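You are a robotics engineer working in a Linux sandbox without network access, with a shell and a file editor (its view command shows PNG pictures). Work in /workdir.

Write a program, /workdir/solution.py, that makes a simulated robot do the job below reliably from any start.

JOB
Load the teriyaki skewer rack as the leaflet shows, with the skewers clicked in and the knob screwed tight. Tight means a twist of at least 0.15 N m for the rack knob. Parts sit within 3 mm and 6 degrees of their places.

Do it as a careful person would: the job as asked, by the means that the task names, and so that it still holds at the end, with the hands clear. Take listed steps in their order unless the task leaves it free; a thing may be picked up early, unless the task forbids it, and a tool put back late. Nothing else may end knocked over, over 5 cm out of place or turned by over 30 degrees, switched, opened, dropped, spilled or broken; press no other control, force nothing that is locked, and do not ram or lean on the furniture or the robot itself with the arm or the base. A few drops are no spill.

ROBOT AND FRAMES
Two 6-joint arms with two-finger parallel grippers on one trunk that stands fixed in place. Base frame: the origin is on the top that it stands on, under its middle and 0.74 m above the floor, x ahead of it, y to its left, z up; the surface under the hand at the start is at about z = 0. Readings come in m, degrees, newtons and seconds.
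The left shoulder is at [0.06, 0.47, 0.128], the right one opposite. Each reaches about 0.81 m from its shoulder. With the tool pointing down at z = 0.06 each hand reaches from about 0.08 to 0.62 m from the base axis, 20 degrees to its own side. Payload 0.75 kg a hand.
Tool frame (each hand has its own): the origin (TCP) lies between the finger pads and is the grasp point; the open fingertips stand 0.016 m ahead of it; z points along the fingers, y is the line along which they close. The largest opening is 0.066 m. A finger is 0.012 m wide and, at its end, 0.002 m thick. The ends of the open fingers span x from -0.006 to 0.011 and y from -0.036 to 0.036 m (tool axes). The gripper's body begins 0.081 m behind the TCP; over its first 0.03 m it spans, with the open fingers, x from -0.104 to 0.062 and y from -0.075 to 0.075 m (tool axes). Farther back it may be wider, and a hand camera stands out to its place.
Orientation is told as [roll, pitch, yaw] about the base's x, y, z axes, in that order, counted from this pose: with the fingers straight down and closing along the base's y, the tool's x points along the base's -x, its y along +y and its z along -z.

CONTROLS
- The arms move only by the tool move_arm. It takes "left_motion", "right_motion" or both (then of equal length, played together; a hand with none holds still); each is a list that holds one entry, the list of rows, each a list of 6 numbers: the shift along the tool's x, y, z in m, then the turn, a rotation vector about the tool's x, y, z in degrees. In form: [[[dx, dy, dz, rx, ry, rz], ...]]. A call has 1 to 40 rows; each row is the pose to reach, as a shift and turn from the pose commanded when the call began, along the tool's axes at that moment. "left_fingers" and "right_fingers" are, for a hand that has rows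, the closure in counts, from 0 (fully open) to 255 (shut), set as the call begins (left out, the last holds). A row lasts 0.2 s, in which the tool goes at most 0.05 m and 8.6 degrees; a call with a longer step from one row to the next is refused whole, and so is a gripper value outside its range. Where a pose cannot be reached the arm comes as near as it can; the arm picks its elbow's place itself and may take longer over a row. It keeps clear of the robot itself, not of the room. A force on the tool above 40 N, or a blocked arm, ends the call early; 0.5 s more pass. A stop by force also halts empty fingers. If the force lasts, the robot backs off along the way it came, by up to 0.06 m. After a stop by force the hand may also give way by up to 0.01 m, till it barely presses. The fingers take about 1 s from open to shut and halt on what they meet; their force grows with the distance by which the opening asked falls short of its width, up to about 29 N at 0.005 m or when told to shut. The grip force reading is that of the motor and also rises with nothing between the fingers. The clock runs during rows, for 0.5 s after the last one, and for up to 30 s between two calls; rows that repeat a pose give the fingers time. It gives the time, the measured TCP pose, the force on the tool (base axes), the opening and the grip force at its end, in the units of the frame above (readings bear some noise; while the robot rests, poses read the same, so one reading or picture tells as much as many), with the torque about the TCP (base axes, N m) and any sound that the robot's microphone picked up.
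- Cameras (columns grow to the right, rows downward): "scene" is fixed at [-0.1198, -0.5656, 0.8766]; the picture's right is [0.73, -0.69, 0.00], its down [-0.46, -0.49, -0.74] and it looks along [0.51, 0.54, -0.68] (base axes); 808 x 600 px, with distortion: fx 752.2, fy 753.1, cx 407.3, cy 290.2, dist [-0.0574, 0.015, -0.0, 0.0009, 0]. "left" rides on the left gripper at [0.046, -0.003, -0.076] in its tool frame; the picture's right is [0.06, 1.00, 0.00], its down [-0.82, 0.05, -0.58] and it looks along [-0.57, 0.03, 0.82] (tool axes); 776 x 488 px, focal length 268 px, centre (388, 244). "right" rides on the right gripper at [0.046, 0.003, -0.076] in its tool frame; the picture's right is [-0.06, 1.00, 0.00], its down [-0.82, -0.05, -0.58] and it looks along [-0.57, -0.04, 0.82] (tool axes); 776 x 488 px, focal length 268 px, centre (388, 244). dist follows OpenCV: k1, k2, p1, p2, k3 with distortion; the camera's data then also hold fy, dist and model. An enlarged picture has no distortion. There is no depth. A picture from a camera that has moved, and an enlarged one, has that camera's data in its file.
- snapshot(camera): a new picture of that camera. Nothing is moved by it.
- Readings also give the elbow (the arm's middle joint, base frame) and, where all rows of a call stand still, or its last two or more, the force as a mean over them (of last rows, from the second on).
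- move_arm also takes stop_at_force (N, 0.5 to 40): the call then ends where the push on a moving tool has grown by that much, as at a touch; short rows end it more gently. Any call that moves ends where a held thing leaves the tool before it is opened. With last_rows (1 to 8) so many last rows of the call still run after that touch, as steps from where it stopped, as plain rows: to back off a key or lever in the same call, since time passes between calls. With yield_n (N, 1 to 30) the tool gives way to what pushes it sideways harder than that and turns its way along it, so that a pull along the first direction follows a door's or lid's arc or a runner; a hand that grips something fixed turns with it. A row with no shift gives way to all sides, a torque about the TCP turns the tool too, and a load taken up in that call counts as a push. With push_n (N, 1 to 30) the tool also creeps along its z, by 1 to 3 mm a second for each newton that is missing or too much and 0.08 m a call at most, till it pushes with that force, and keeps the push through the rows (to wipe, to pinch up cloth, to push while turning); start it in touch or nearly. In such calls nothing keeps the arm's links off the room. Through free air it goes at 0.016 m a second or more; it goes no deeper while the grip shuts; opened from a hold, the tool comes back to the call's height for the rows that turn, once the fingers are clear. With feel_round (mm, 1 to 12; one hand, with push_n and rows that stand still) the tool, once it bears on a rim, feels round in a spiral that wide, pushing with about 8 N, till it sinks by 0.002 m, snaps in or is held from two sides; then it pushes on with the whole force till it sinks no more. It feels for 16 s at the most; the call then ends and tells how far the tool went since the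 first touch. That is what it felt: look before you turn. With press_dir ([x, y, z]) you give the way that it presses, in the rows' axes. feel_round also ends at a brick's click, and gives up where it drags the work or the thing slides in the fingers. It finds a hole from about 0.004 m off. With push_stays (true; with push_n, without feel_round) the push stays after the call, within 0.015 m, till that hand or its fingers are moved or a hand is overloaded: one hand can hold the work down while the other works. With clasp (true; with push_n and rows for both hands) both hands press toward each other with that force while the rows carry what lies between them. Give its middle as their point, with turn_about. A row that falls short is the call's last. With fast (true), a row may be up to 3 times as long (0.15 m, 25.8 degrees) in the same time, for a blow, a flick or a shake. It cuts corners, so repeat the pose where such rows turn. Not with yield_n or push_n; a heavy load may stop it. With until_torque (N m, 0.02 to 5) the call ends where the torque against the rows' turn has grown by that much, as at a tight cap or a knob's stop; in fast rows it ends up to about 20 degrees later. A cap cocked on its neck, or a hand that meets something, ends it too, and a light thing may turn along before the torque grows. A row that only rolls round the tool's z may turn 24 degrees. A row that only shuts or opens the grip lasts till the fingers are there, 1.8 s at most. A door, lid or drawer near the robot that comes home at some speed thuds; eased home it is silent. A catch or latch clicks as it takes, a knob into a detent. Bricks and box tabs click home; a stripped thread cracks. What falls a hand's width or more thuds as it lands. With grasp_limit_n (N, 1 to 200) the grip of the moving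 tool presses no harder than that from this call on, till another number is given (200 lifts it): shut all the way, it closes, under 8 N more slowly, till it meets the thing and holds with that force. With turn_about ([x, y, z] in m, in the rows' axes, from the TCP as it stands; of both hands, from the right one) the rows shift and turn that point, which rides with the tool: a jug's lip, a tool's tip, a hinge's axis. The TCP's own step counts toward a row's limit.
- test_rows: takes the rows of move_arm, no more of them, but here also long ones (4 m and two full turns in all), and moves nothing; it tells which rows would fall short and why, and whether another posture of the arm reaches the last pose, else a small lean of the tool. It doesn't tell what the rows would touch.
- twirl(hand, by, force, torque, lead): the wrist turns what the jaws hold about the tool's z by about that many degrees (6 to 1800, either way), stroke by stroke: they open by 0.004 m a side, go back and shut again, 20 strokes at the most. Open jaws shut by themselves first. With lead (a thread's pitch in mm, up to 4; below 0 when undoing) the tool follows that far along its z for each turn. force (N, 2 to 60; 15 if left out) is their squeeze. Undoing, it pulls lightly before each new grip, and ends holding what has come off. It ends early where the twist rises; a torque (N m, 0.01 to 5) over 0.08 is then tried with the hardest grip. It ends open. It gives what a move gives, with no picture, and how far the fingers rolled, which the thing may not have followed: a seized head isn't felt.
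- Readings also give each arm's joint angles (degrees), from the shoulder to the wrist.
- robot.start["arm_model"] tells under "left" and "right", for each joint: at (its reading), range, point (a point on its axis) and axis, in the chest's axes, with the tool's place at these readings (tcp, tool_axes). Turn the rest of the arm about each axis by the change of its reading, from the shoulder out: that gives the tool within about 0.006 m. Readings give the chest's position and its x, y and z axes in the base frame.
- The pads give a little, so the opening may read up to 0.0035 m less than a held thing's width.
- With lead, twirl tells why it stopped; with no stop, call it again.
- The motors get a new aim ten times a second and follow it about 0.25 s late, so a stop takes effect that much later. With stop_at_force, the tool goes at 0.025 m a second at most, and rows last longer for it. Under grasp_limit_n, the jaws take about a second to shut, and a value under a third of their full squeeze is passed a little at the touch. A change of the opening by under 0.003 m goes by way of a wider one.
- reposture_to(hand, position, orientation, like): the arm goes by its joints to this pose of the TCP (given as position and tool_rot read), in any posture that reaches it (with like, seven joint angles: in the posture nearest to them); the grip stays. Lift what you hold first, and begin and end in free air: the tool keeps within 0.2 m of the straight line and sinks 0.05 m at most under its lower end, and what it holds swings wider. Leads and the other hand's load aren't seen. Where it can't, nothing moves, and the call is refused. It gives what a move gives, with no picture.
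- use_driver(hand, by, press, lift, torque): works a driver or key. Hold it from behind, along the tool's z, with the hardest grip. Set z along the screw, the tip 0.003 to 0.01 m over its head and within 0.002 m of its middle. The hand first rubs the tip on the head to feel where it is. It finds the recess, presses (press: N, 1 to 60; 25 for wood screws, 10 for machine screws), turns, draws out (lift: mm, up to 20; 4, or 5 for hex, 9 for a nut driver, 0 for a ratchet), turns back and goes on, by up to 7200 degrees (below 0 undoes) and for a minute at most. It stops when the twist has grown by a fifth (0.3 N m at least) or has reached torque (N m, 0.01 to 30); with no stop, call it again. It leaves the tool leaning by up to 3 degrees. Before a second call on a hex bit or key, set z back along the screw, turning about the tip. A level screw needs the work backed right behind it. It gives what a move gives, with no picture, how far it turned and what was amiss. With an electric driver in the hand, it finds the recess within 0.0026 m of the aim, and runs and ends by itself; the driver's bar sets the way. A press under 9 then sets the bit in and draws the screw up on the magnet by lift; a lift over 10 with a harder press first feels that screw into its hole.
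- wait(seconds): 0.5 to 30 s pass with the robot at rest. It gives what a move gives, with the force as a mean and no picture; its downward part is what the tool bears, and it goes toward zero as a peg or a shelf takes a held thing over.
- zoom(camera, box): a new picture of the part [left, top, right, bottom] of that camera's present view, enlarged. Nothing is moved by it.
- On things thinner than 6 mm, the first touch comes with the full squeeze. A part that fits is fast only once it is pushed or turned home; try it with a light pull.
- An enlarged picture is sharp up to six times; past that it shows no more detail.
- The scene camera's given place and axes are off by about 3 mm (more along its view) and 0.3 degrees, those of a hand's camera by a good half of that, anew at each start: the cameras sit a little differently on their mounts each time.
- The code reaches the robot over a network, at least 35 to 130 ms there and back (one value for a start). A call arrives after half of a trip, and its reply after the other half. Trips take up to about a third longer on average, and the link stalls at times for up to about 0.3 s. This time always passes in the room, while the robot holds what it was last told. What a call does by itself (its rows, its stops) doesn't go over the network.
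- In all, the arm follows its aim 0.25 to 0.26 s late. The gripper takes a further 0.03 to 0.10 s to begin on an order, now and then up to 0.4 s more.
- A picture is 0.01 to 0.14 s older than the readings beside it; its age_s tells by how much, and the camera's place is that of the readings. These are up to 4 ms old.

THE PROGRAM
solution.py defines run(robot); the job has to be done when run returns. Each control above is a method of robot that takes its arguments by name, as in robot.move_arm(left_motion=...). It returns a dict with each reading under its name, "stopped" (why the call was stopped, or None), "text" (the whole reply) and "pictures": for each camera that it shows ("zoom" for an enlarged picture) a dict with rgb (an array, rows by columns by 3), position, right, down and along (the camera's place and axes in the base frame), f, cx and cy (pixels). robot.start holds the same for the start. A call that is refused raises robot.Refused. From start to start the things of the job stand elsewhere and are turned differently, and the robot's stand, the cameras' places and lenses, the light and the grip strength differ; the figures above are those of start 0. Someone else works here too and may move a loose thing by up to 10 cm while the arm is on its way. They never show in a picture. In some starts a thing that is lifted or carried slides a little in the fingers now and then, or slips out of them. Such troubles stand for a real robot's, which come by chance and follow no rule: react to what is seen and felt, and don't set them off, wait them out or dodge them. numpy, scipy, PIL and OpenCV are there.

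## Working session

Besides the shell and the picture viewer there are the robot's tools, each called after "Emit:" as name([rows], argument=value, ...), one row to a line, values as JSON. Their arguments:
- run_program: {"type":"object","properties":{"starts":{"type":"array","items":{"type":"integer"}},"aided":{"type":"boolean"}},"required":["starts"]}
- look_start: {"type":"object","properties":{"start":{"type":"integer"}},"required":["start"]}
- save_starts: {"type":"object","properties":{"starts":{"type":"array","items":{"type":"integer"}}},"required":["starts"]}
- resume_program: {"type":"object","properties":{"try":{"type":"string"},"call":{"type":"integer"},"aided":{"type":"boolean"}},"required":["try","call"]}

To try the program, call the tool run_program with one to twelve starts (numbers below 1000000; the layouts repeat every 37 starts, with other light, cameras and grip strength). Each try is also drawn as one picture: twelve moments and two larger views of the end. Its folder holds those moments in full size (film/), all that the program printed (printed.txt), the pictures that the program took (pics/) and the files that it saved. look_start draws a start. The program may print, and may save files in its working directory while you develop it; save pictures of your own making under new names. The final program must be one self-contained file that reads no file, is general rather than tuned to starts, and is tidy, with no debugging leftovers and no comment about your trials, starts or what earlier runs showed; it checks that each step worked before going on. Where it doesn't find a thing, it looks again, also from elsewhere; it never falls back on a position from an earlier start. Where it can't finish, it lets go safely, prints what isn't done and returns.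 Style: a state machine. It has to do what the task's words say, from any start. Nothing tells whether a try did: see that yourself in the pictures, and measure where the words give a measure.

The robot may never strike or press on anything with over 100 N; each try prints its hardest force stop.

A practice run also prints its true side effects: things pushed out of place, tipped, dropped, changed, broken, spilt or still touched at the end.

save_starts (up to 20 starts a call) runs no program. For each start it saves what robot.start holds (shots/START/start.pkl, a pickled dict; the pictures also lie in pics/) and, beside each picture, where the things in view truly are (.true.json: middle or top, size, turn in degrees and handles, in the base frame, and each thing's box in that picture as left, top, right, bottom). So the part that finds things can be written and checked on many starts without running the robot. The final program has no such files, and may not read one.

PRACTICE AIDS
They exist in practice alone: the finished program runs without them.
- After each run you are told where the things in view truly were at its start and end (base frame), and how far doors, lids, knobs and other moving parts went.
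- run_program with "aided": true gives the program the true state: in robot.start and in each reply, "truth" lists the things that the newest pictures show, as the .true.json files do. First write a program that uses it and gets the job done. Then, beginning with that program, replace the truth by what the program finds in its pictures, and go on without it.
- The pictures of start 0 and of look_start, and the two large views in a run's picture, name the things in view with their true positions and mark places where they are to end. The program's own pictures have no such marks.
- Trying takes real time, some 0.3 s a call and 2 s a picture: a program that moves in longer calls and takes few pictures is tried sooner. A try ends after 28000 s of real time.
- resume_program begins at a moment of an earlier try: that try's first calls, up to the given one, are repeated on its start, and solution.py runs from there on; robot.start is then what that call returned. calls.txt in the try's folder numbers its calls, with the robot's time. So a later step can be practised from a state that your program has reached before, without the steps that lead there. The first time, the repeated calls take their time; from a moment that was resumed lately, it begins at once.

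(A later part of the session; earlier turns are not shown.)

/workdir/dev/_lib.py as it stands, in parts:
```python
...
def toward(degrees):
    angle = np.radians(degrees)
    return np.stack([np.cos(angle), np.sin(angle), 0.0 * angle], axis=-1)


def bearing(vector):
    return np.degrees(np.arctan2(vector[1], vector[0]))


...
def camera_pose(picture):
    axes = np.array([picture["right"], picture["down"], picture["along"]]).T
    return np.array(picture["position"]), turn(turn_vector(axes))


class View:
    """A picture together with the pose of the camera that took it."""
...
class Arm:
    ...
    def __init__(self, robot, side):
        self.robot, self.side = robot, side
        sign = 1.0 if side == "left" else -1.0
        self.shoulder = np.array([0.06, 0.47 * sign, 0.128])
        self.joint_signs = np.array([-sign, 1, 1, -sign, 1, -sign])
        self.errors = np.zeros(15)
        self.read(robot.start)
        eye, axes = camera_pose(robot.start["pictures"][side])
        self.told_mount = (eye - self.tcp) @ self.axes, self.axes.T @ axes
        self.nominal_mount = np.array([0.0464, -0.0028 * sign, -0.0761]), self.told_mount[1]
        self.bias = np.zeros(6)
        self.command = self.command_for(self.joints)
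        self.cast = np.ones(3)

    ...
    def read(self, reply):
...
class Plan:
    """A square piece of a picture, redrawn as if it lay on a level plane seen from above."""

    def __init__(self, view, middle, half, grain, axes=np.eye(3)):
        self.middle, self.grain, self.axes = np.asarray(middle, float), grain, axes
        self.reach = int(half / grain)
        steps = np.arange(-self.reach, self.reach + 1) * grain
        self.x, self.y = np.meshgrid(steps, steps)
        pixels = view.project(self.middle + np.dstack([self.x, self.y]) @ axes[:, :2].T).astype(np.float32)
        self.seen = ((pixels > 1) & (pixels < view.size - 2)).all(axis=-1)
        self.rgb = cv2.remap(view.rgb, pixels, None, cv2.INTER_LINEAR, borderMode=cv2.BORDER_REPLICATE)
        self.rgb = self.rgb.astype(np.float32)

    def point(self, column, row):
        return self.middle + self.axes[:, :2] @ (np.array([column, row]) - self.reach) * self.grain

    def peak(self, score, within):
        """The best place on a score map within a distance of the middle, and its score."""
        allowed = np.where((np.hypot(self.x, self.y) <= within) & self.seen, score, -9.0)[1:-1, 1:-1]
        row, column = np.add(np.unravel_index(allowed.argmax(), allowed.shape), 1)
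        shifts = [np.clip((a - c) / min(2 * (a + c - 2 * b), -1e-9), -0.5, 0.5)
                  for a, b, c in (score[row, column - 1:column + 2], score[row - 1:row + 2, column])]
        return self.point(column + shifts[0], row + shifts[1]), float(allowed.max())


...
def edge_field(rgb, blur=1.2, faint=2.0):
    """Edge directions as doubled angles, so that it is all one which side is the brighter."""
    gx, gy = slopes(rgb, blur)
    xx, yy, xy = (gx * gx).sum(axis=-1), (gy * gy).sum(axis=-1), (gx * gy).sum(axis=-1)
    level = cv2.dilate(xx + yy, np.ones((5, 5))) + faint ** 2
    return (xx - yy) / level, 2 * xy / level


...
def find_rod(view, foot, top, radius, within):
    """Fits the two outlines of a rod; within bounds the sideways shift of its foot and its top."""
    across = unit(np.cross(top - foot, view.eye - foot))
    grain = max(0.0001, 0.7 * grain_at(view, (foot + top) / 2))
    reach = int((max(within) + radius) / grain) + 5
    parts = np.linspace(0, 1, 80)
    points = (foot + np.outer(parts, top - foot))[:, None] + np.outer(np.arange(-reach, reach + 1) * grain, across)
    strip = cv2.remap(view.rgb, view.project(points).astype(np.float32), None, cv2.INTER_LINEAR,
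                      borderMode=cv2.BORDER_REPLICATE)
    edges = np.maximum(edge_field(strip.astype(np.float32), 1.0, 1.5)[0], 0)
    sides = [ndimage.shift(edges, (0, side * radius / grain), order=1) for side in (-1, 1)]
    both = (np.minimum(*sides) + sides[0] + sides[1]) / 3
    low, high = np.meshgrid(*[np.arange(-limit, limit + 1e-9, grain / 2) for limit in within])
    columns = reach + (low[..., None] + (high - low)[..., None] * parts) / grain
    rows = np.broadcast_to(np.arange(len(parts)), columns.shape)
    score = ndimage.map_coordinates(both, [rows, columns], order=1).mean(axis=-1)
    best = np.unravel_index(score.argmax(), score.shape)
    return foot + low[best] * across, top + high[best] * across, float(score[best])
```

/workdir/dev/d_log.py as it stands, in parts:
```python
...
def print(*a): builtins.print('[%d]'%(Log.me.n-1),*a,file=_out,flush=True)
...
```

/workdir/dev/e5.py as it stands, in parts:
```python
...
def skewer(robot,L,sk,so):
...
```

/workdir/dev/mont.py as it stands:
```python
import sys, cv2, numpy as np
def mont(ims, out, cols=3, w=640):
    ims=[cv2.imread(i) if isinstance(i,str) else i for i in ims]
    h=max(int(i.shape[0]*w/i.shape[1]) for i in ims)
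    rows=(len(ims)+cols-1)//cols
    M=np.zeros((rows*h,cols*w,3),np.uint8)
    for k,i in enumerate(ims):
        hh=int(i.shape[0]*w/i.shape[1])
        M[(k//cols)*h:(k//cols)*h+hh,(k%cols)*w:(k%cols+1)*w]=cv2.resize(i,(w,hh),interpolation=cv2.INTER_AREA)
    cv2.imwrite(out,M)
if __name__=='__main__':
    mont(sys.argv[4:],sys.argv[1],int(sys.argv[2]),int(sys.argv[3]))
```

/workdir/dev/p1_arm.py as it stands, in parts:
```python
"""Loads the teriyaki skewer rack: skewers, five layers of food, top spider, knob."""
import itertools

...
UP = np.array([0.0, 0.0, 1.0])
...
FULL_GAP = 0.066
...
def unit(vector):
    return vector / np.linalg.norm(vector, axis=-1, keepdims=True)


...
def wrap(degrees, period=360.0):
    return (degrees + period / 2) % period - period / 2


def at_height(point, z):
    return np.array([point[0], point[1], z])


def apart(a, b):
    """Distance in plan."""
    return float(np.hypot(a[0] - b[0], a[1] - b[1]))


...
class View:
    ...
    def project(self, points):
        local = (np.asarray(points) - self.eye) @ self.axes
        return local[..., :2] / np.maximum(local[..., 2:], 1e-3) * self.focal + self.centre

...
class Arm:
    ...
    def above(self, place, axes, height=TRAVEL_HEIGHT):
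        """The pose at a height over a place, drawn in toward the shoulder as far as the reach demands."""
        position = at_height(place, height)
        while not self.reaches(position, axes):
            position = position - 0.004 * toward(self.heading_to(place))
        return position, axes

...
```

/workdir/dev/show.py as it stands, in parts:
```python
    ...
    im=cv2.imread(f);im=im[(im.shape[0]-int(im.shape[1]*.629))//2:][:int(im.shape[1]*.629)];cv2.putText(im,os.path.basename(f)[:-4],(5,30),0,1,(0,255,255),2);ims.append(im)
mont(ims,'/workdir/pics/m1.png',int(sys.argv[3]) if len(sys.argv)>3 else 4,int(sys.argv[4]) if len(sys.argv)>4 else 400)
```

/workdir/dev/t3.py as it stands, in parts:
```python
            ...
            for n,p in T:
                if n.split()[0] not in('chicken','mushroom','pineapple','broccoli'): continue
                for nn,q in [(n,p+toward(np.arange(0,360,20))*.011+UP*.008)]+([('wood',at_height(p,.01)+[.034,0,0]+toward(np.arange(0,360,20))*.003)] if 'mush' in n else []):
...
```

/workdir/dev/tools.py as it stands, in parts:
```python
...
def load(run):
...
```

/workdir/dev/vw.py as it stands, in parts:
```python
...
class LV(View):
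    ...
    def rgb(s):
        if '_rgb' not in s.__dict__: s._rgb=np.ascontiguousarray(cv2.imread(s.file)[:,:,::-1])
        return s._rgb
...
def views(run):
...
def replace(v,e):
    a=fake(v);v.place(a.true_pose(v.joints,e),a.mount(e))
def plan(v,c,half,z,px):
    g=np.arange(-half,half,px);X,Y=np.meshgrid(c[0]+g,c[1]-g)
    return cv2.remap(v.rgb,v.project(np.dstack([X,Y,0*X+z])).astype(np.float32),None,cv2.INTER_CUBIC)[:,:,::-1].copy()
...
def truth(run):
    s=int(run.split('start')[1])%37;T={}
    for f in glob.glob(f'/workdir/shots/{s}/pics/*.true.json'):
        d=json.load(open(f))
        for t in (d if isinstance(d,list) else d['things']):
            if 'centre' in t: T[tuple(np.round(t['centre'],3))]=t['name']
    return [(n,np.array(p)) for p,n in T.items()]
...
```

```bash
cd /workdir/dev; sed -i 's/^import itertools$/import itertools\nfrom typing import NamedTuple/' p1_arm.py; cat > p2_vision.py <<'E'


# ------------------------------------------------------------------- parts

class Kind(NamedTuple):
    """A sort of thing. Its mark is the middle of its top face, or of the ferrule of a skewer."""
    name: str
    level: float        # of the mark over the table, where it is laid out
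    height: float       # of the mark over the thing's own foot
    radius: float
    rings: tuple        # circular edges as (radius, depth under the mark)
    hues: tuple = None  # range of hue in degrees, and least saturation
    hold: float = 0.0   # where on its axis it is pinched, counted up from the mark
    opening: float = FULL_GAP
    squeeze: float = 200.0
    gaps: tuple = (0.026, 0.05)


SKEWER = Kind("skewer", 0.024, 0.018, 0.006, ((0.006, 0),), (22, 60, 0.15), 0.114, 0.022, gaps=(0.0015, 0.006))
CHICKEN = Kind("chicken", 0.032, 0.024, 0.021, ((0.0043, 0), (0.0057, 0)), (4, 22, 0.15), -0.012, squeeze=14)
MUSHROOM = Kind("mushroom", 0.032, 0.022, 0.022, ((0.0041, 0), (0.0212, 0.013)), (27, 37, 0.2), -0.012, squeeze=14)
PINEAPPLE = Kind("pineapple", 0.026, 0.016, 0.022, ((0.0058, 0), (0.004, 0.002)), (43, 66, 0.12), -0.006, squeeze=14)
BROCCOLI = Kind("broccoli", 0.047, 0.037, 0.022, (), (72, 125, 0.25), -0.014, squeeze=14)
SPIDER = Kind("spider", 0.016, 0.016, 0.068, ((0.004, 0), (0.012, 0)), None, 0.0, 0.04, gaps=(0.019, 0.027))
KNOB = Kind("knob", 0.022, 0.022, 0.015, ((0.0145, 0),), (-15, 8, 0.4), -0.009, 0.05, gaps=(0.025, 0.032))
FOODS = (CHICKEN, MUSHROOM, PINEAPPLE, BROCCOLI)
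PARTS = (SKEWER, *FOODS, SPIDER, KNOB)

TRAY = Kind("rack", 0.03, 0.03, 0.1, ((0.1, 0.004), (0.0952, 0.004), (0.088, 0.02)))
SOCKET = Kind("socket", 0.03, 0.02, 0.014, ((0.008, 0), (0.0133, 0)))
EYELET = Kind("eyelet", 0.007, 0.007, 0.01, ((0.0039, 0), (0.0093, 0)))
SEAT_CIRCLE = 0.058
ROD_RADIUS = 0.0023
ROD_LENGTH = 0.151
STUD_TOP = 0.159
HUB_TOP = 0.148


# ------------------------------------------------------------------ vision

class Plan:
    """A square piece of a picture, redrawn as if it lay on a level plane seen from above."""

    def __init__(self, view, middle, half, grain):
        self.middle, self.grain = np.asarray(middle, float), grain
        self.reach = int(half / grain)
        steps = np.arange(-self.reach, self.reach + 1) * grain
        self.x, self.y = np.meshgrid(steps, steps)
        pixels = view.project(self.middle + np.dstack([self.x, self.y, 0 * self.x])).astype(np.float32)
        self.seen = ((pixels > 1) & (pixels < view.size - 2)).all(axis=-1)
        smooth = cv2.GaussianBlur(view.rgb.astype(np.float32), (0, 0), 0.35 * grain / grain_at(view, self.middle))
        self.rgb = cv2.remap(smooth, pixels, None, cv2.INTER_LINEAR, borderMode=cv2.BORDER_REPLICATE)

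    def peaks(self, score, within, least=-1.0):
        """The local best places of a score map within a distance of the middle, the best first."""
        tops = (score == cv2.dilate(score, np.ones((5, 5)))) & (np.hypot(self.x, self.y) <= within) & self.seen
        cells = np.argwhere(tops & (score > least))
        for row, column in cells[np.argsort(-score[tuple(cells.T)])]:
            shifts = [(a - c) / min(2 * (a + c - 2 * b), -1e-9)
                      for a, b, c in (score[row, column - 1:column + 2], score[row - 1:row + 2, column])]
            offset = (np.array([column, row]) + shifts - self.reach) * self.grain
            yield self.middle + np.r_[offset, 0], float(score[row, column])


def grain_at(view, point):
    return np.linalg.norm(point - view.eye) / view.focal


def slopes(image, blur):
    smooth = cv2.GaussianBlur(image, (0, 0), blur)
    return cv2.Sobel(smooth, -1, 1, 0, scale=1 / 8), cv2.Sobel(smooth, -1, 0, 1, scale=1 / 8)


def edge_field(rgb, blur=1.2, faint=2.0):
    """Edge directions as doubled angles, so that it is all one which side is the brighter."""
    gx, gy = slopes(24 * np.sqrt(rgb + 10), blur)
    xx, yy, xy = (gx * gx).sum(axis=-1), (gy * gy).sum(axis=-1), (gx * gy).sum(axis=-1)
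    level = cv2.dilate(xx + yy, np.ones((5, 5))) + faint ** 2
    return (xx - yy) / level, 2 * xy / level


def band(inner, outer, grain):
    """Weights of a soft-edged annulus that sum to one, and the bearing of each of its cells."""
    reach = int(outer / grain) + 3
    x, y = np.meshgrid(*[np.arange(-reach, reach + 1)] * 2)
    distance = np.hypot(x, y)
    weight = np.exp(-0.5 * ((distance - np.clip(distance, inner / grain, outer / grain)) / 0.8) ** 2)
    return weight / weight.sum(), np.arctan2(y, x)


def ring_score(plan, radius):
    """How well a circular edge is met round each point, up to about 0.8."""
    weight, angle = band(radius, radius, plan.grain)
    first, second = edge_field(plan.rgb)
    return cv2.filter2D(first, -1, weight * np.cos(2 * angle)) + cv2.filter2D(second, -1, weight * np.sin(2 * angle))


def clearing_score(plan):
    """How much smoother a bore's disc is than the florets on every side of it."""
    rough = np.hypot(*slopes(np.log(plan.rgb[..., 1] + 8), 0.8)).clip(0, 0.2)
    weight, angle = band(0.005, 0.008, plan.grain)
    around = np.min([cv2.filter2D(rough, -1, weight * (1 + np.cos(angle - side))) for side in range(6)], axis=0)
    return (around - cv2.filter2D(rough, -1, band(0, 0.0032, plan.grain)[0])) / (around + 0.01)


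def colour_score(plan, hues, cast):
    """One where the colour round a point is within the hues, falling to nought outside them."""
    vivid = (np.ptp(plan.rgb, axis=-1) / (plan.rgb.max(axis=-1) + 10)) ** 2 / (plan.rgb.max(axis=-1) + 10)
    colour = cv2.filter2D(np.float32(plan.rgb / cast * vivid[..., None]), -1, band(0, 0.012, plan.grain)[0])
    hue, saturation, _ = cv2.split(cv2.cvtColor(colour, cv2.COLOR_RGB2HSV))
    low, high, least = hues
    beyond = np.maximum(np.abs(wrap(hue - (low + high) / 2)) - (high - low) / 2, 0)
    return np.exp(-(beyond / 6) ** 2) * np.clip(2 * saturation / least - 1, 0, 1)


def find_all(view, kind, middle, within, least=-1.0):
    """Marks of a kind on the level of the middle, as (place, score), the best first."""
    span = max([radius for radius, _ in kind.rings] + [0.012])
    grain = max(0.8 * grain_at(view, middle), span / 110, within / 320, 0.0002)
    plans = {depth: Plan(view, middle - depth * UP, within + span + 6 * grain, grain)
             for depth in {0} | {depth for _, depth in kind.rings}}
    if kind.rings:
        score = np.mean([ring_score(plans[depth], radius) for radius, depth in kind.rings], axis=0)
    else:
        score = clearing_score(plans[0])
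    if kind.hues:
        score = score * colour_score(plans[0], kind.hues, view.cast)
    return plans[0].peaks(score, within, least)


def find(view, kind, middle, within):
    return next(find_all(view, kind, middle, within), (middle, 0.0))


def find_rod(view, foot, top, within):
    """Fits the two outlines of a rod; within bounds the sideways shift of its foot and its top."""
    across = unit(np.cross(top - foot, view.eye - foot))
    grain = max(0.0002, 0.7 * grain_at(view, (foot + top) / 2))
    reach = int((max(within) + ROD_RADIUS) / grain) + 5
    parts = np.linspace(0, 1, 80)
    points = (foot + np.outer(parts, top - foot))[:, None] + np.outer(np.arange(-reach, reach + 1) * grain, across)
    strip = cv2.remap(view.rgb, view.project(points).astype(np.float32), None, cv2.INTER_LINEAR,
                      borderMode=cv2.BORDER_REPLICATE)
    edges = np.maximum(edge_field(strip.astype(np.float32), 1.0, 1.5)[0], 0)
    sides = [ndimage.shift(edges, (0, side * ROD_RADIUS / grain), order=1) for side in (-1, 1)]
    both = (np.minimum(*sides) + sides[0] + sides[1]) / 3
    low, high = np.meshgrid(*[np.arange(-limit, limit + 1e-9, grain / 2) for limit in within])
    columns = reach + (low[..., None] + (high - low)[..., None] * parts) / grain
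    rows = np.broadcast_to(np.arange(len(parts)), columns.shape)
    score = ndimage.map_coordinates(both, [rows, columns], order=1).mean(axis=-1)
    best = np.unravel_index(score.argmax(), score.shape)
    return foot + low[best] * across, top + high[best] * across, float(score[best])


def colour_cast(views):
    """The tint that the light and the camera give to grey things."""
    pixels = np.concatenate([view.rgb[:160:4, ::4].reshape(-1, 3) for view in views]).astype(float)
    peak = pixels.max(axis=1)
    grey = pixels[(pixels.min(axis=1) > 0.72 * peak) & (peak > 50) & (peak < 235)]
    return np.median(grey / grey.mean(axis=1, keepdims=True), axis=0) if len(grey) else np.ones(3)
E
cat >> vw.py <<'E'
def casts(V):
    for side in('left','right'):
        W=[v for v in V if v.side==side]
        if not W: continue
        c=colour_cast([v for v in W if v.focal<270][:9] or W[:9])
        for v in W: v.cast=c
    return V
E
cat > t5.py <<'E'
from vw import *
import time
for run in ('020_start121','020_start44','020_start120','020_start149','020_start111','020_start41'):
    V=casts(views(run));T=truth(run);S=[];t=time.time()
    for v in [v for v in V if v.by=='scan']:
        for k in PARTS+(TRAY,):
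            S+=[(s,k,p) for p,s in find_all(v,k,at_height(v.tcp,k.level),.14,.2)]
    S.sort(key=lambda x:-x[0]);print(run,round(time.time()-t))
    for kind in PARTS+(TRAY,):
        K=[];o=''
        for s,k,p in S:
            if k is kind and all(apart(p,q)>.02 for q in K):
                K.append(p);n,q=min(T,key=lambda t:apart(t[1],p))
                if len(K)<(9 if k is CHICKEN else 6): o+=' %.2f:%s'%(s,n[:2] if apart(p,q)<.012 else '(%.0f,%.0f)'%(p[0]*100,p[1]*100))
        print('  ',kind.name,o)
E
python t5.py
```

```text
020_start121 18
   skewer  0.79:pi 0.77:pi 0.58:ch 0.51:(42,36) 0.51:pi
   chicken  0.61:ch 0.57:ch 0.55:ch 0.53:ch 0.51:ch 0.42:ch 0.24:(24,32) 0.22:(30,40)
   mushroom  0.67:mu 0.64:mu 0.37:mu 0.30:ch 0.24:ch
   pineapple  0.73:pi 0.67:pi 0.55:pi 0.44:mu 0.38:mu
   broccoli  0.49:br 0.47:(43,-8) 0.43:(43,-1) 0.28:(39,-0) 0.26:(41,-3)
   spider  0.62:mu 0.59:mu 0.56:(49,46) 0.53:mu 0.47:(45,51)
   knob  0.56:(16,13)
   rack  0.52:sk
020_start44 18
   skewer  0.77:pi 0.59:pi 0.53:pi 0.52:(42,37) 0.50:(42,33)
   chicken  0.62:ch 0.60:ch 0.59:ch 0.59:ch 0.59:ch 0.55:ch 0.21:(20,33) 0.21:(28,33)
   mushroom  0.62:mu 0.59:mu 0.26:(42,37) 0.24:(42,29) 0.23:(24,0)
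   pineapple  0.67:pi 0.62:pi 0.59:pi 0.41:mu 0.23:(24,-37)
   broccoli  0.63:(37,0) 0.59:(38,-7) 0.52:(38,-10) 0.48:(40,-1) 0.48:br
   spider  0.61:(42,49) 0.56:mu 0.53:mu 0.49:mu 0.48:(47,49)
   knob  0.37:(20,22)
   rack  0.53:sk
020_start120 18
   skewer  0.73:pi 0.66:pi 0.50:pi 0.49:(41,37) 0.48:(41,28)
   chicken  0.65:ch 0.63:ch 0.62:ch 0.61:ch 0.61:ch 0.57:ch 0.27:(17,14) 0.22:(30,33)
   mushroom  0.63:mu 0.61:mu 0.55:mu 0.27:(41,37) 0.24:(41,34)
   pineapple  0.66:pi 0.64:pi 0.60:pi 0.22:(24,-37) 0.21:(36,-4)
   broccoli  0.54:(36,-18) 0.42:br 0.40:(36,-4) 0.40:(36,-11) 0.34:(36,-14)
   spider  0.54:mu 0.52:mu 0.48:(44,48) 0.46:mu 0.44:(50,48)
   knob  0.62:(15,12)
   rack  0.50:sk
020_start149 19
   skewer  0.70:pi 0.59:pi 0.49:(43,24) 0.48:(43,32) 0.48:(43,28)
   chicken  0.56:ch 0.53:ch 0.49:ch 0.48:ch 0.48:ch 0.43:ch 0.24:(24,35)
   mushroom  0.59:mu 0.59:mu 0.57:mu 0.25:(43,33) 0.23:(43,24)
   pineapple  0.65:pi 0.63:pi 0.57:pi 0.27:(36,-16) 0.24:(36,-25)
   broccoli  0.64:(39,-8) 0.58:br 0.56:(39,-10) 0.37:(36,-7)
   spider  0.57:(56,41) 0.50:mu 0.48:mu 0.46:mu 0.40:ch
   knob  0.63:(25,7) 0.23:(26,8)
   rack  0.69:sk
020_start111 19
   skewer  0.72:pi 0.58:pi 0.54:pi 0.53:(41,36) 0.49:(41,32)
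   chicken  0.62:ch 0.62:ch 0.61:ch 0.57:ch 0.57:ch 0.54:ch 0.26:(26,45) 0.25:(24,32)
   mushroom  0.58:mu 0.57:mu 0.57:mu 0.26:(41,37) 0.23:(41,28)
   pineapple  0.62:pi 0.61:pi 0.61:pi 0.22:(39,-6) 0.22:(37,-12)
   broccoli  0.42:(37,-9) 0.38:br 0.34:(38,-2) 0.33:br 0.23:(37,-5)
   spider  0.50:(48,47) 0.49:ch 0.49:mu 0.48:mu 0.47:(44,51)
   knob  0.51:(19,20) 0.25:(55,26)
   rack  0.54:sk 0.22:(34,14)
020_start41 19
   skewer  0.74:pi 0.68:pi 0.49:(41,28) 0.49:(41,36) 0.48:pi
   chicken  0.62:ch 0.58:ch 0.57:ch 0.54:ch 0.54:ch 0.49:ch 0.22:(29,48)
   mushroom  0.66:mu 0.63:mu 0.63:mu 0.24:(41,36) 0.21:(41,28)
   pineapple  0.70:pi 0.70:pi 0.61:pi 0.24:(24,-38) 0.21:(52,34)
   broccoli  0.52:br 0.34:br 0.24:(47,-4) 0.22:br
   spider  0.59:mu 0.58:mu 0.58:(42,46) 0.53:mu 0.43:(48,46)
   knob  0.60:(22,18) 0.34:(56,31)
   rack  0.67:(40,13) 0.23:(42,11)
```

```bash
cd /workdir/dev; python - <<'E'
s=open('p2_vision.py').read()
a=s.index('def clearing_score');b=s.index('def colour_score')
s=s[:a]+'''def clearing_score(plan, cast):
    """High inside a green crown, and highest on the bore's smooth disc among the florets."""
    red, green, blue = cv2.split(cv2.GaussianBlur(plan.rgb, (0, 0), 0.0008 / plan.grain) / cast)
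    crown = cv2.filter2D(np.float32(green > 1.08 * np.maximum(red, blue)), -1, band(0.006, 0.011, plan.grain)[0])
    rough = np.hypot(*slopes(np.log(plan.rgb[..., 1] + 8), 0.8)).clip(0, 0.2)
    around, inside = (cv2.filter2D(rough, -1, band(*radii, plan.grain)[0]) for radii in ((0.005, 0.008), (0, 0.0032)))
    return crown ** 4 * (0.35 + 0.5 * (around - inside) / (around + 0.01))


'''+s[b:]
s=s.replace('score = clearing_score(plans[0])','score = clearing_score(plans[0], view.cast)')
s=s.replace('''0.022, (), (72, 125, 0.25), -0.014''','''0.022, (), None, -0.014''')
s=s.replace('''def colour_cast(views):''','''def find_spokes(view, hub, yaws=np.arange(0, 120, 8)):
    """The yaw of a spider, from its three eyelets, and the score of the middling one."""
    best = (0.0, 0.0)
    for yaw in yaws:
        ends = hub + SEAT_CIRCLE * toward(yaw + SEAT_BEARINGS) - (SPIDER.level - EYELET.level) * UP
        places, scores = zip(*(find(view, EYELET, end, 0.006) for end in ends))
        turns = wrap(np.array([bearing(place - hub) for place in places]) - yaw, 120)
        best = max(best, (np.median(scores), yaw + np.average(turns, weights=np.power(scores, 4) + 1e-9)))
    return best[1], best[0]


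def spot_parts(view, middle, within):
    """The loose parts in a view, each as (kind, place of its mark), the clearest first."""
    candidates = []
    for kind in PARTS:
        for place, score in itertools.islice(find_all(view, kind, at_height(middle, kind.level), within, 0.28), 8):
            if kind is SKEWER:
                score = min(score, 2 * find_rod(view, place + 0.01 * UP, place + 0.1 * UP, (0.002, 0.006))[2] - 0.25)
            if kind is SPIDER:
                score = min(score, find_spokes(view, place)[1])
            if score > 0.28:
                candidates.append((score, kind, place))
    parts = []
    for _, kind, place in sorted(candidates, key=lambda candidate: -candidate[0]):
        if all(apart(place, other) > 0.025 for _, other in parts):
            parts.append((kind, place))
    return parts


def colour_cast(views):''')
s=s.replace("SEAT_CIRCLE = 0.058\n","SEAT_CIRCLE = 0.058\nSEAT_BEARINGS = np.array([-60.0, 180.0, 60.0])\n")
open('p2_vision.py','w').write(s)
E
cat > t5.py <<'E'
from vw import *
import time
from multiprocessing import Pool
def job(run):
    cv2.setNumThreads(1)
    V=casts(views(run));T=truth(run);S=[];t=time.time();o=run+'\n';X=[]
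    for v in [v for v in V if v.by=='scan']:
        for k,p in spot_parts(v,v.tcp,.14):
            n,q=min(T,key=lambda t:apart(t[1],p))
            if all(apart(p,q)>.02 or k is not j for j,q in S):
                S.append((k,p));o+=' %s%s'%(k.name[:2],'' if n[:3]==k.name[:3] and apart(p,q)<.012 else '(%.0f,%.0f)'%(p[0]*100,p[1]*100))
        for p,s in find_all(v,SKEWER,at_height(v.tcp,.024),.14,.28):
            X.append('r%.2f%s'%(find_rod(v,p+.01*UP,p+.1*UP,(.002,.006))[2],'*' if p[1]>.2 and .38<p[0]<.45 else ''))
        for p,s in find_all(v,SPIDER,at_height(v.tcp,.016),.14,.4):
            x=find_spokes(v,p)[1]
            if x>.2: X.append('s%.2f'%x)
    return o+' t%d\n '%(time.time()-t)+' '.join(sorted(X))
print(os.cpu_count())
for o in Pool(6).map(job,('020_start121','020_start44','020_start120','020_start149','020_start111','020_start41')): print(o)
E
python t5.py
```

```text
2
020_start121
 pi(28,-16) mu mu pi pi pi pi(27,-2) br br br kn(16,13) sk(28,1) sk(42,36) sk(42,32) sk(41,28) sp(49,46) ch ch ch ch ch ch t93
 r0.01 r0.01 r0.02 r0.02 r0.02 r0.02 r0.02 r0.02 r0.03 r0.03 r0.03 r0.03 r0.03 r0.03 r0.03 r0.03 r0.04 r0.04 r0.04 r0.04 r0.04 r0.05 r0.05 r0.05 r0.05 r0.05 r0.06 r0.06 r0.06 r0.06 r0.06 r0.06 r0.07 r0.07 r0.07 r0.07 r0.07 r0.07 r0.08 r0.08 r0.08 r0.08 r0.09 r0.09 r0.09 r0.09 r0.10 r0.10 r0.10 r0.12 r0.12 r0.14 r0.14* r0.15 r0.15 r0.16 r0.24 r0.24 r0.24* r0.33 r0.34* r0.44 r0.44* r0.60* r0.60* r0.61* r0.62* r0.62* r0.62* r0.63* r0.67 r0.67* r0.67* s0.64
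020_start44
 pi mu mu br pi br pi pi(23,-0) br(36,-2) kn(20,22) br sk(42,37) sk(42,33) sk(42,29) sp(42,49) ch ch ch ch ch ch t91
 r0.01 r0.02 r0.02 r0.02* r0.03 r0.03 r0.03 r0.03 r0.03 r0.04 r0.04 r0.04* r0.05 r0.05 r0.05 r0.05 r0.05 r0.05 r0.05 r0.05 r0.05 r0.05* r0.06 r0.06 r0.06 r0.06 r0.06 r0.06 r0.06 r0.07 r0.07 r0.07 r0.07 r0.07 r0.07 r0.07 r0.08 r0.09 r0.10 r0.10 r0.11 r0.11 r0.11 r0.13 r0.13 r0.13 r0.13 r0.15 r0.15 r0.15 r0.15 r0.15 r0.16* r0.17 r0.17 r0.19 r0.20 r0.20* r0.24 r0.26* r0.28* r0.30 r0.32 r0.53* r0.54 r0.55* r0.56* r0.56* r0.56* r0.61* r0.62* r0.64* r0.65* r0.67* r0.68* r0.70* s0.61
020_start120
 pi mu pi mu mu pi br br br kn(15,12) sk(41,37) sk(41,28) sk(41,32) sp(44,48) ch ch ch ch ch ch t94
 r0.02 r0.03 r0.03 r0.04 r0.04 r0.05 r0.05 r0.05 r0.05 r0.05 r0.05 r0.06 r0.06 r0.06 r0.06 r0.06 r0.06 r0.07 r0.07 r0.07 r0.07 r0.07 r0.08 r0.08 r0.08 r0.08 r0.09 r0.09 r0.09 r0.09 r0.09 r0.09 r0.09 r0.09 r0.09* r0.10 r0.10 r0.10 r0.10 r0.10 r0.11 r0.11 r0.11 r0.11 r0.11 r0.11 r0.12 r0.12 r0.12 r0.12 r0.12 r0.13 r0.13 r0.13* r0.13* r0.15 r0.16 r0.16 r0.17 r0.18 r0.18 r0.19* r0.20 r0.20* r0.22 r0.26 r0.36* r0.40* r0.56* r0.57* r0.57* r0.57* r0.58* r0.58* r0.59* r0.61* r0.61* r0.64* s0.59
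020_start149
 mu pi pi mu br(38,-24) br mu pi br kn(25,7) sk(43,24) sk(43,32) sk(43,28) sp(56,41) ch ch ch ch ch ch t88
 r0.03 r0.03 r0.04 r0.04 r0.04 r0.05 r0.05 r0.05 r0.05 r0.05 r0.05 r0.06 r0.06 r0.06 r0.06 r0.06 r0.06 r0.07 r0.07 r0.08 r0.08 r0.08 r0.09 r0.09 r0.09 r0.09 r0.10 r0.10 r0.11 r0.11 r0.12 r0.12 r0.13 r0.14 r0.15 r0.23 r0.28 r0.30 r0.30* r0.53* r0.54* r0.55* r0.56* r0.57* r0.57* r0.58* r0.60* r0.62* r0.66* r0.68* r0.69* s0.62
020_start111
 pi mu pi pi mu mu br(38,-12) br br kn(19,20) sk(41,32) sk(41,28) sk(41,36) sp(48,47) ch ch ch ch ch ch t94
 r0.02 r0.03 r0.03 r0.03 r0.03 r0.03 r0.04 r0.04 r0.04 r0.04 r0.04 r0.05 r0.05 r0.05 r0.05 r0.05 r0.05 r0.05 r0.06 r0.07 r0.07 r0.07 r0.07 r0.07 r0.07 r0.07 r0.07 r0.07 r0.07 r0.08 r0.09 r0.09 r0.09 r0.09 r0.10 r0.10 r0.10 r0.10* r0.11 r0.11 r0.13 r0.13 r0.14 r0.14 r0.14* r0.15 r0.15 r0.16 r0.17 r0.17 r0.17 r0.18 r0.18* r0.19 r0.21 r0.22* r0.26 r0.39* r0.39* r0.43* r0.57* r0.57* r0.58* r0.59* r0.63* r0.65* r0.66* r0.66* r0.68* r0.70* s0.64
020_start41
 mu mu pi mu pi br pi br br kn(22,18) sk(41,28) sk(41,36) sk(41,32) kn(56,31) sp(42,46) ch ch ch ch ch ch t93
 r0.02 r0.02 r0.02 r0.03 r0.03 r0.03 r0.03 r0.03 r0.03 r0.03 r0.04 r0.04 r0.04 r0.05 r0.05 r0.05 r0.06 r0.06 r0.06 r0.06 r0.07 r0.07 r0.07 r0.08 r0.09 r0.11 r0.12 r0.12 r0.12 r0.12 r0.13 r0.13 r0.14 r0.14 r0.14 r0.14 r0.15 r0.15* r0.16 r0.16* r0.17 r0.18* r0.19 r0.19 r0.20 r0.24 r0.24 r0.25 r0.26 r0.26 r0.27* r0.31 r0.33* r0.36* r0.44 r0.47 r0.53* r0.54* r0.57* r0.57* r0.59* r0.62* r0.65* r0.69* r0.72* s0.46 s0.62
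```

```bash
cd /workdir/dev; cat > t5.py <<'E'
from vw import *
ims=[]
for s in range(12):
    st=pickle.load(open(f'/workdir/shots/{s}/start.pkl','rb'));p=st['pictures']['scene']
    v=View(p,camera_pose(p),(np.zeros(3),np.eye(3)))
    im=plan(v,[.36,-.15],.26,0.0,.0012)
    cv2.putText(im,str(s),(5,25),0,1,(0,255,255),2);ims.append(im)
mont(ims,'/workdir/pics/m1.png',4,400)
E
python t5.py
```

```text
(no output)
```

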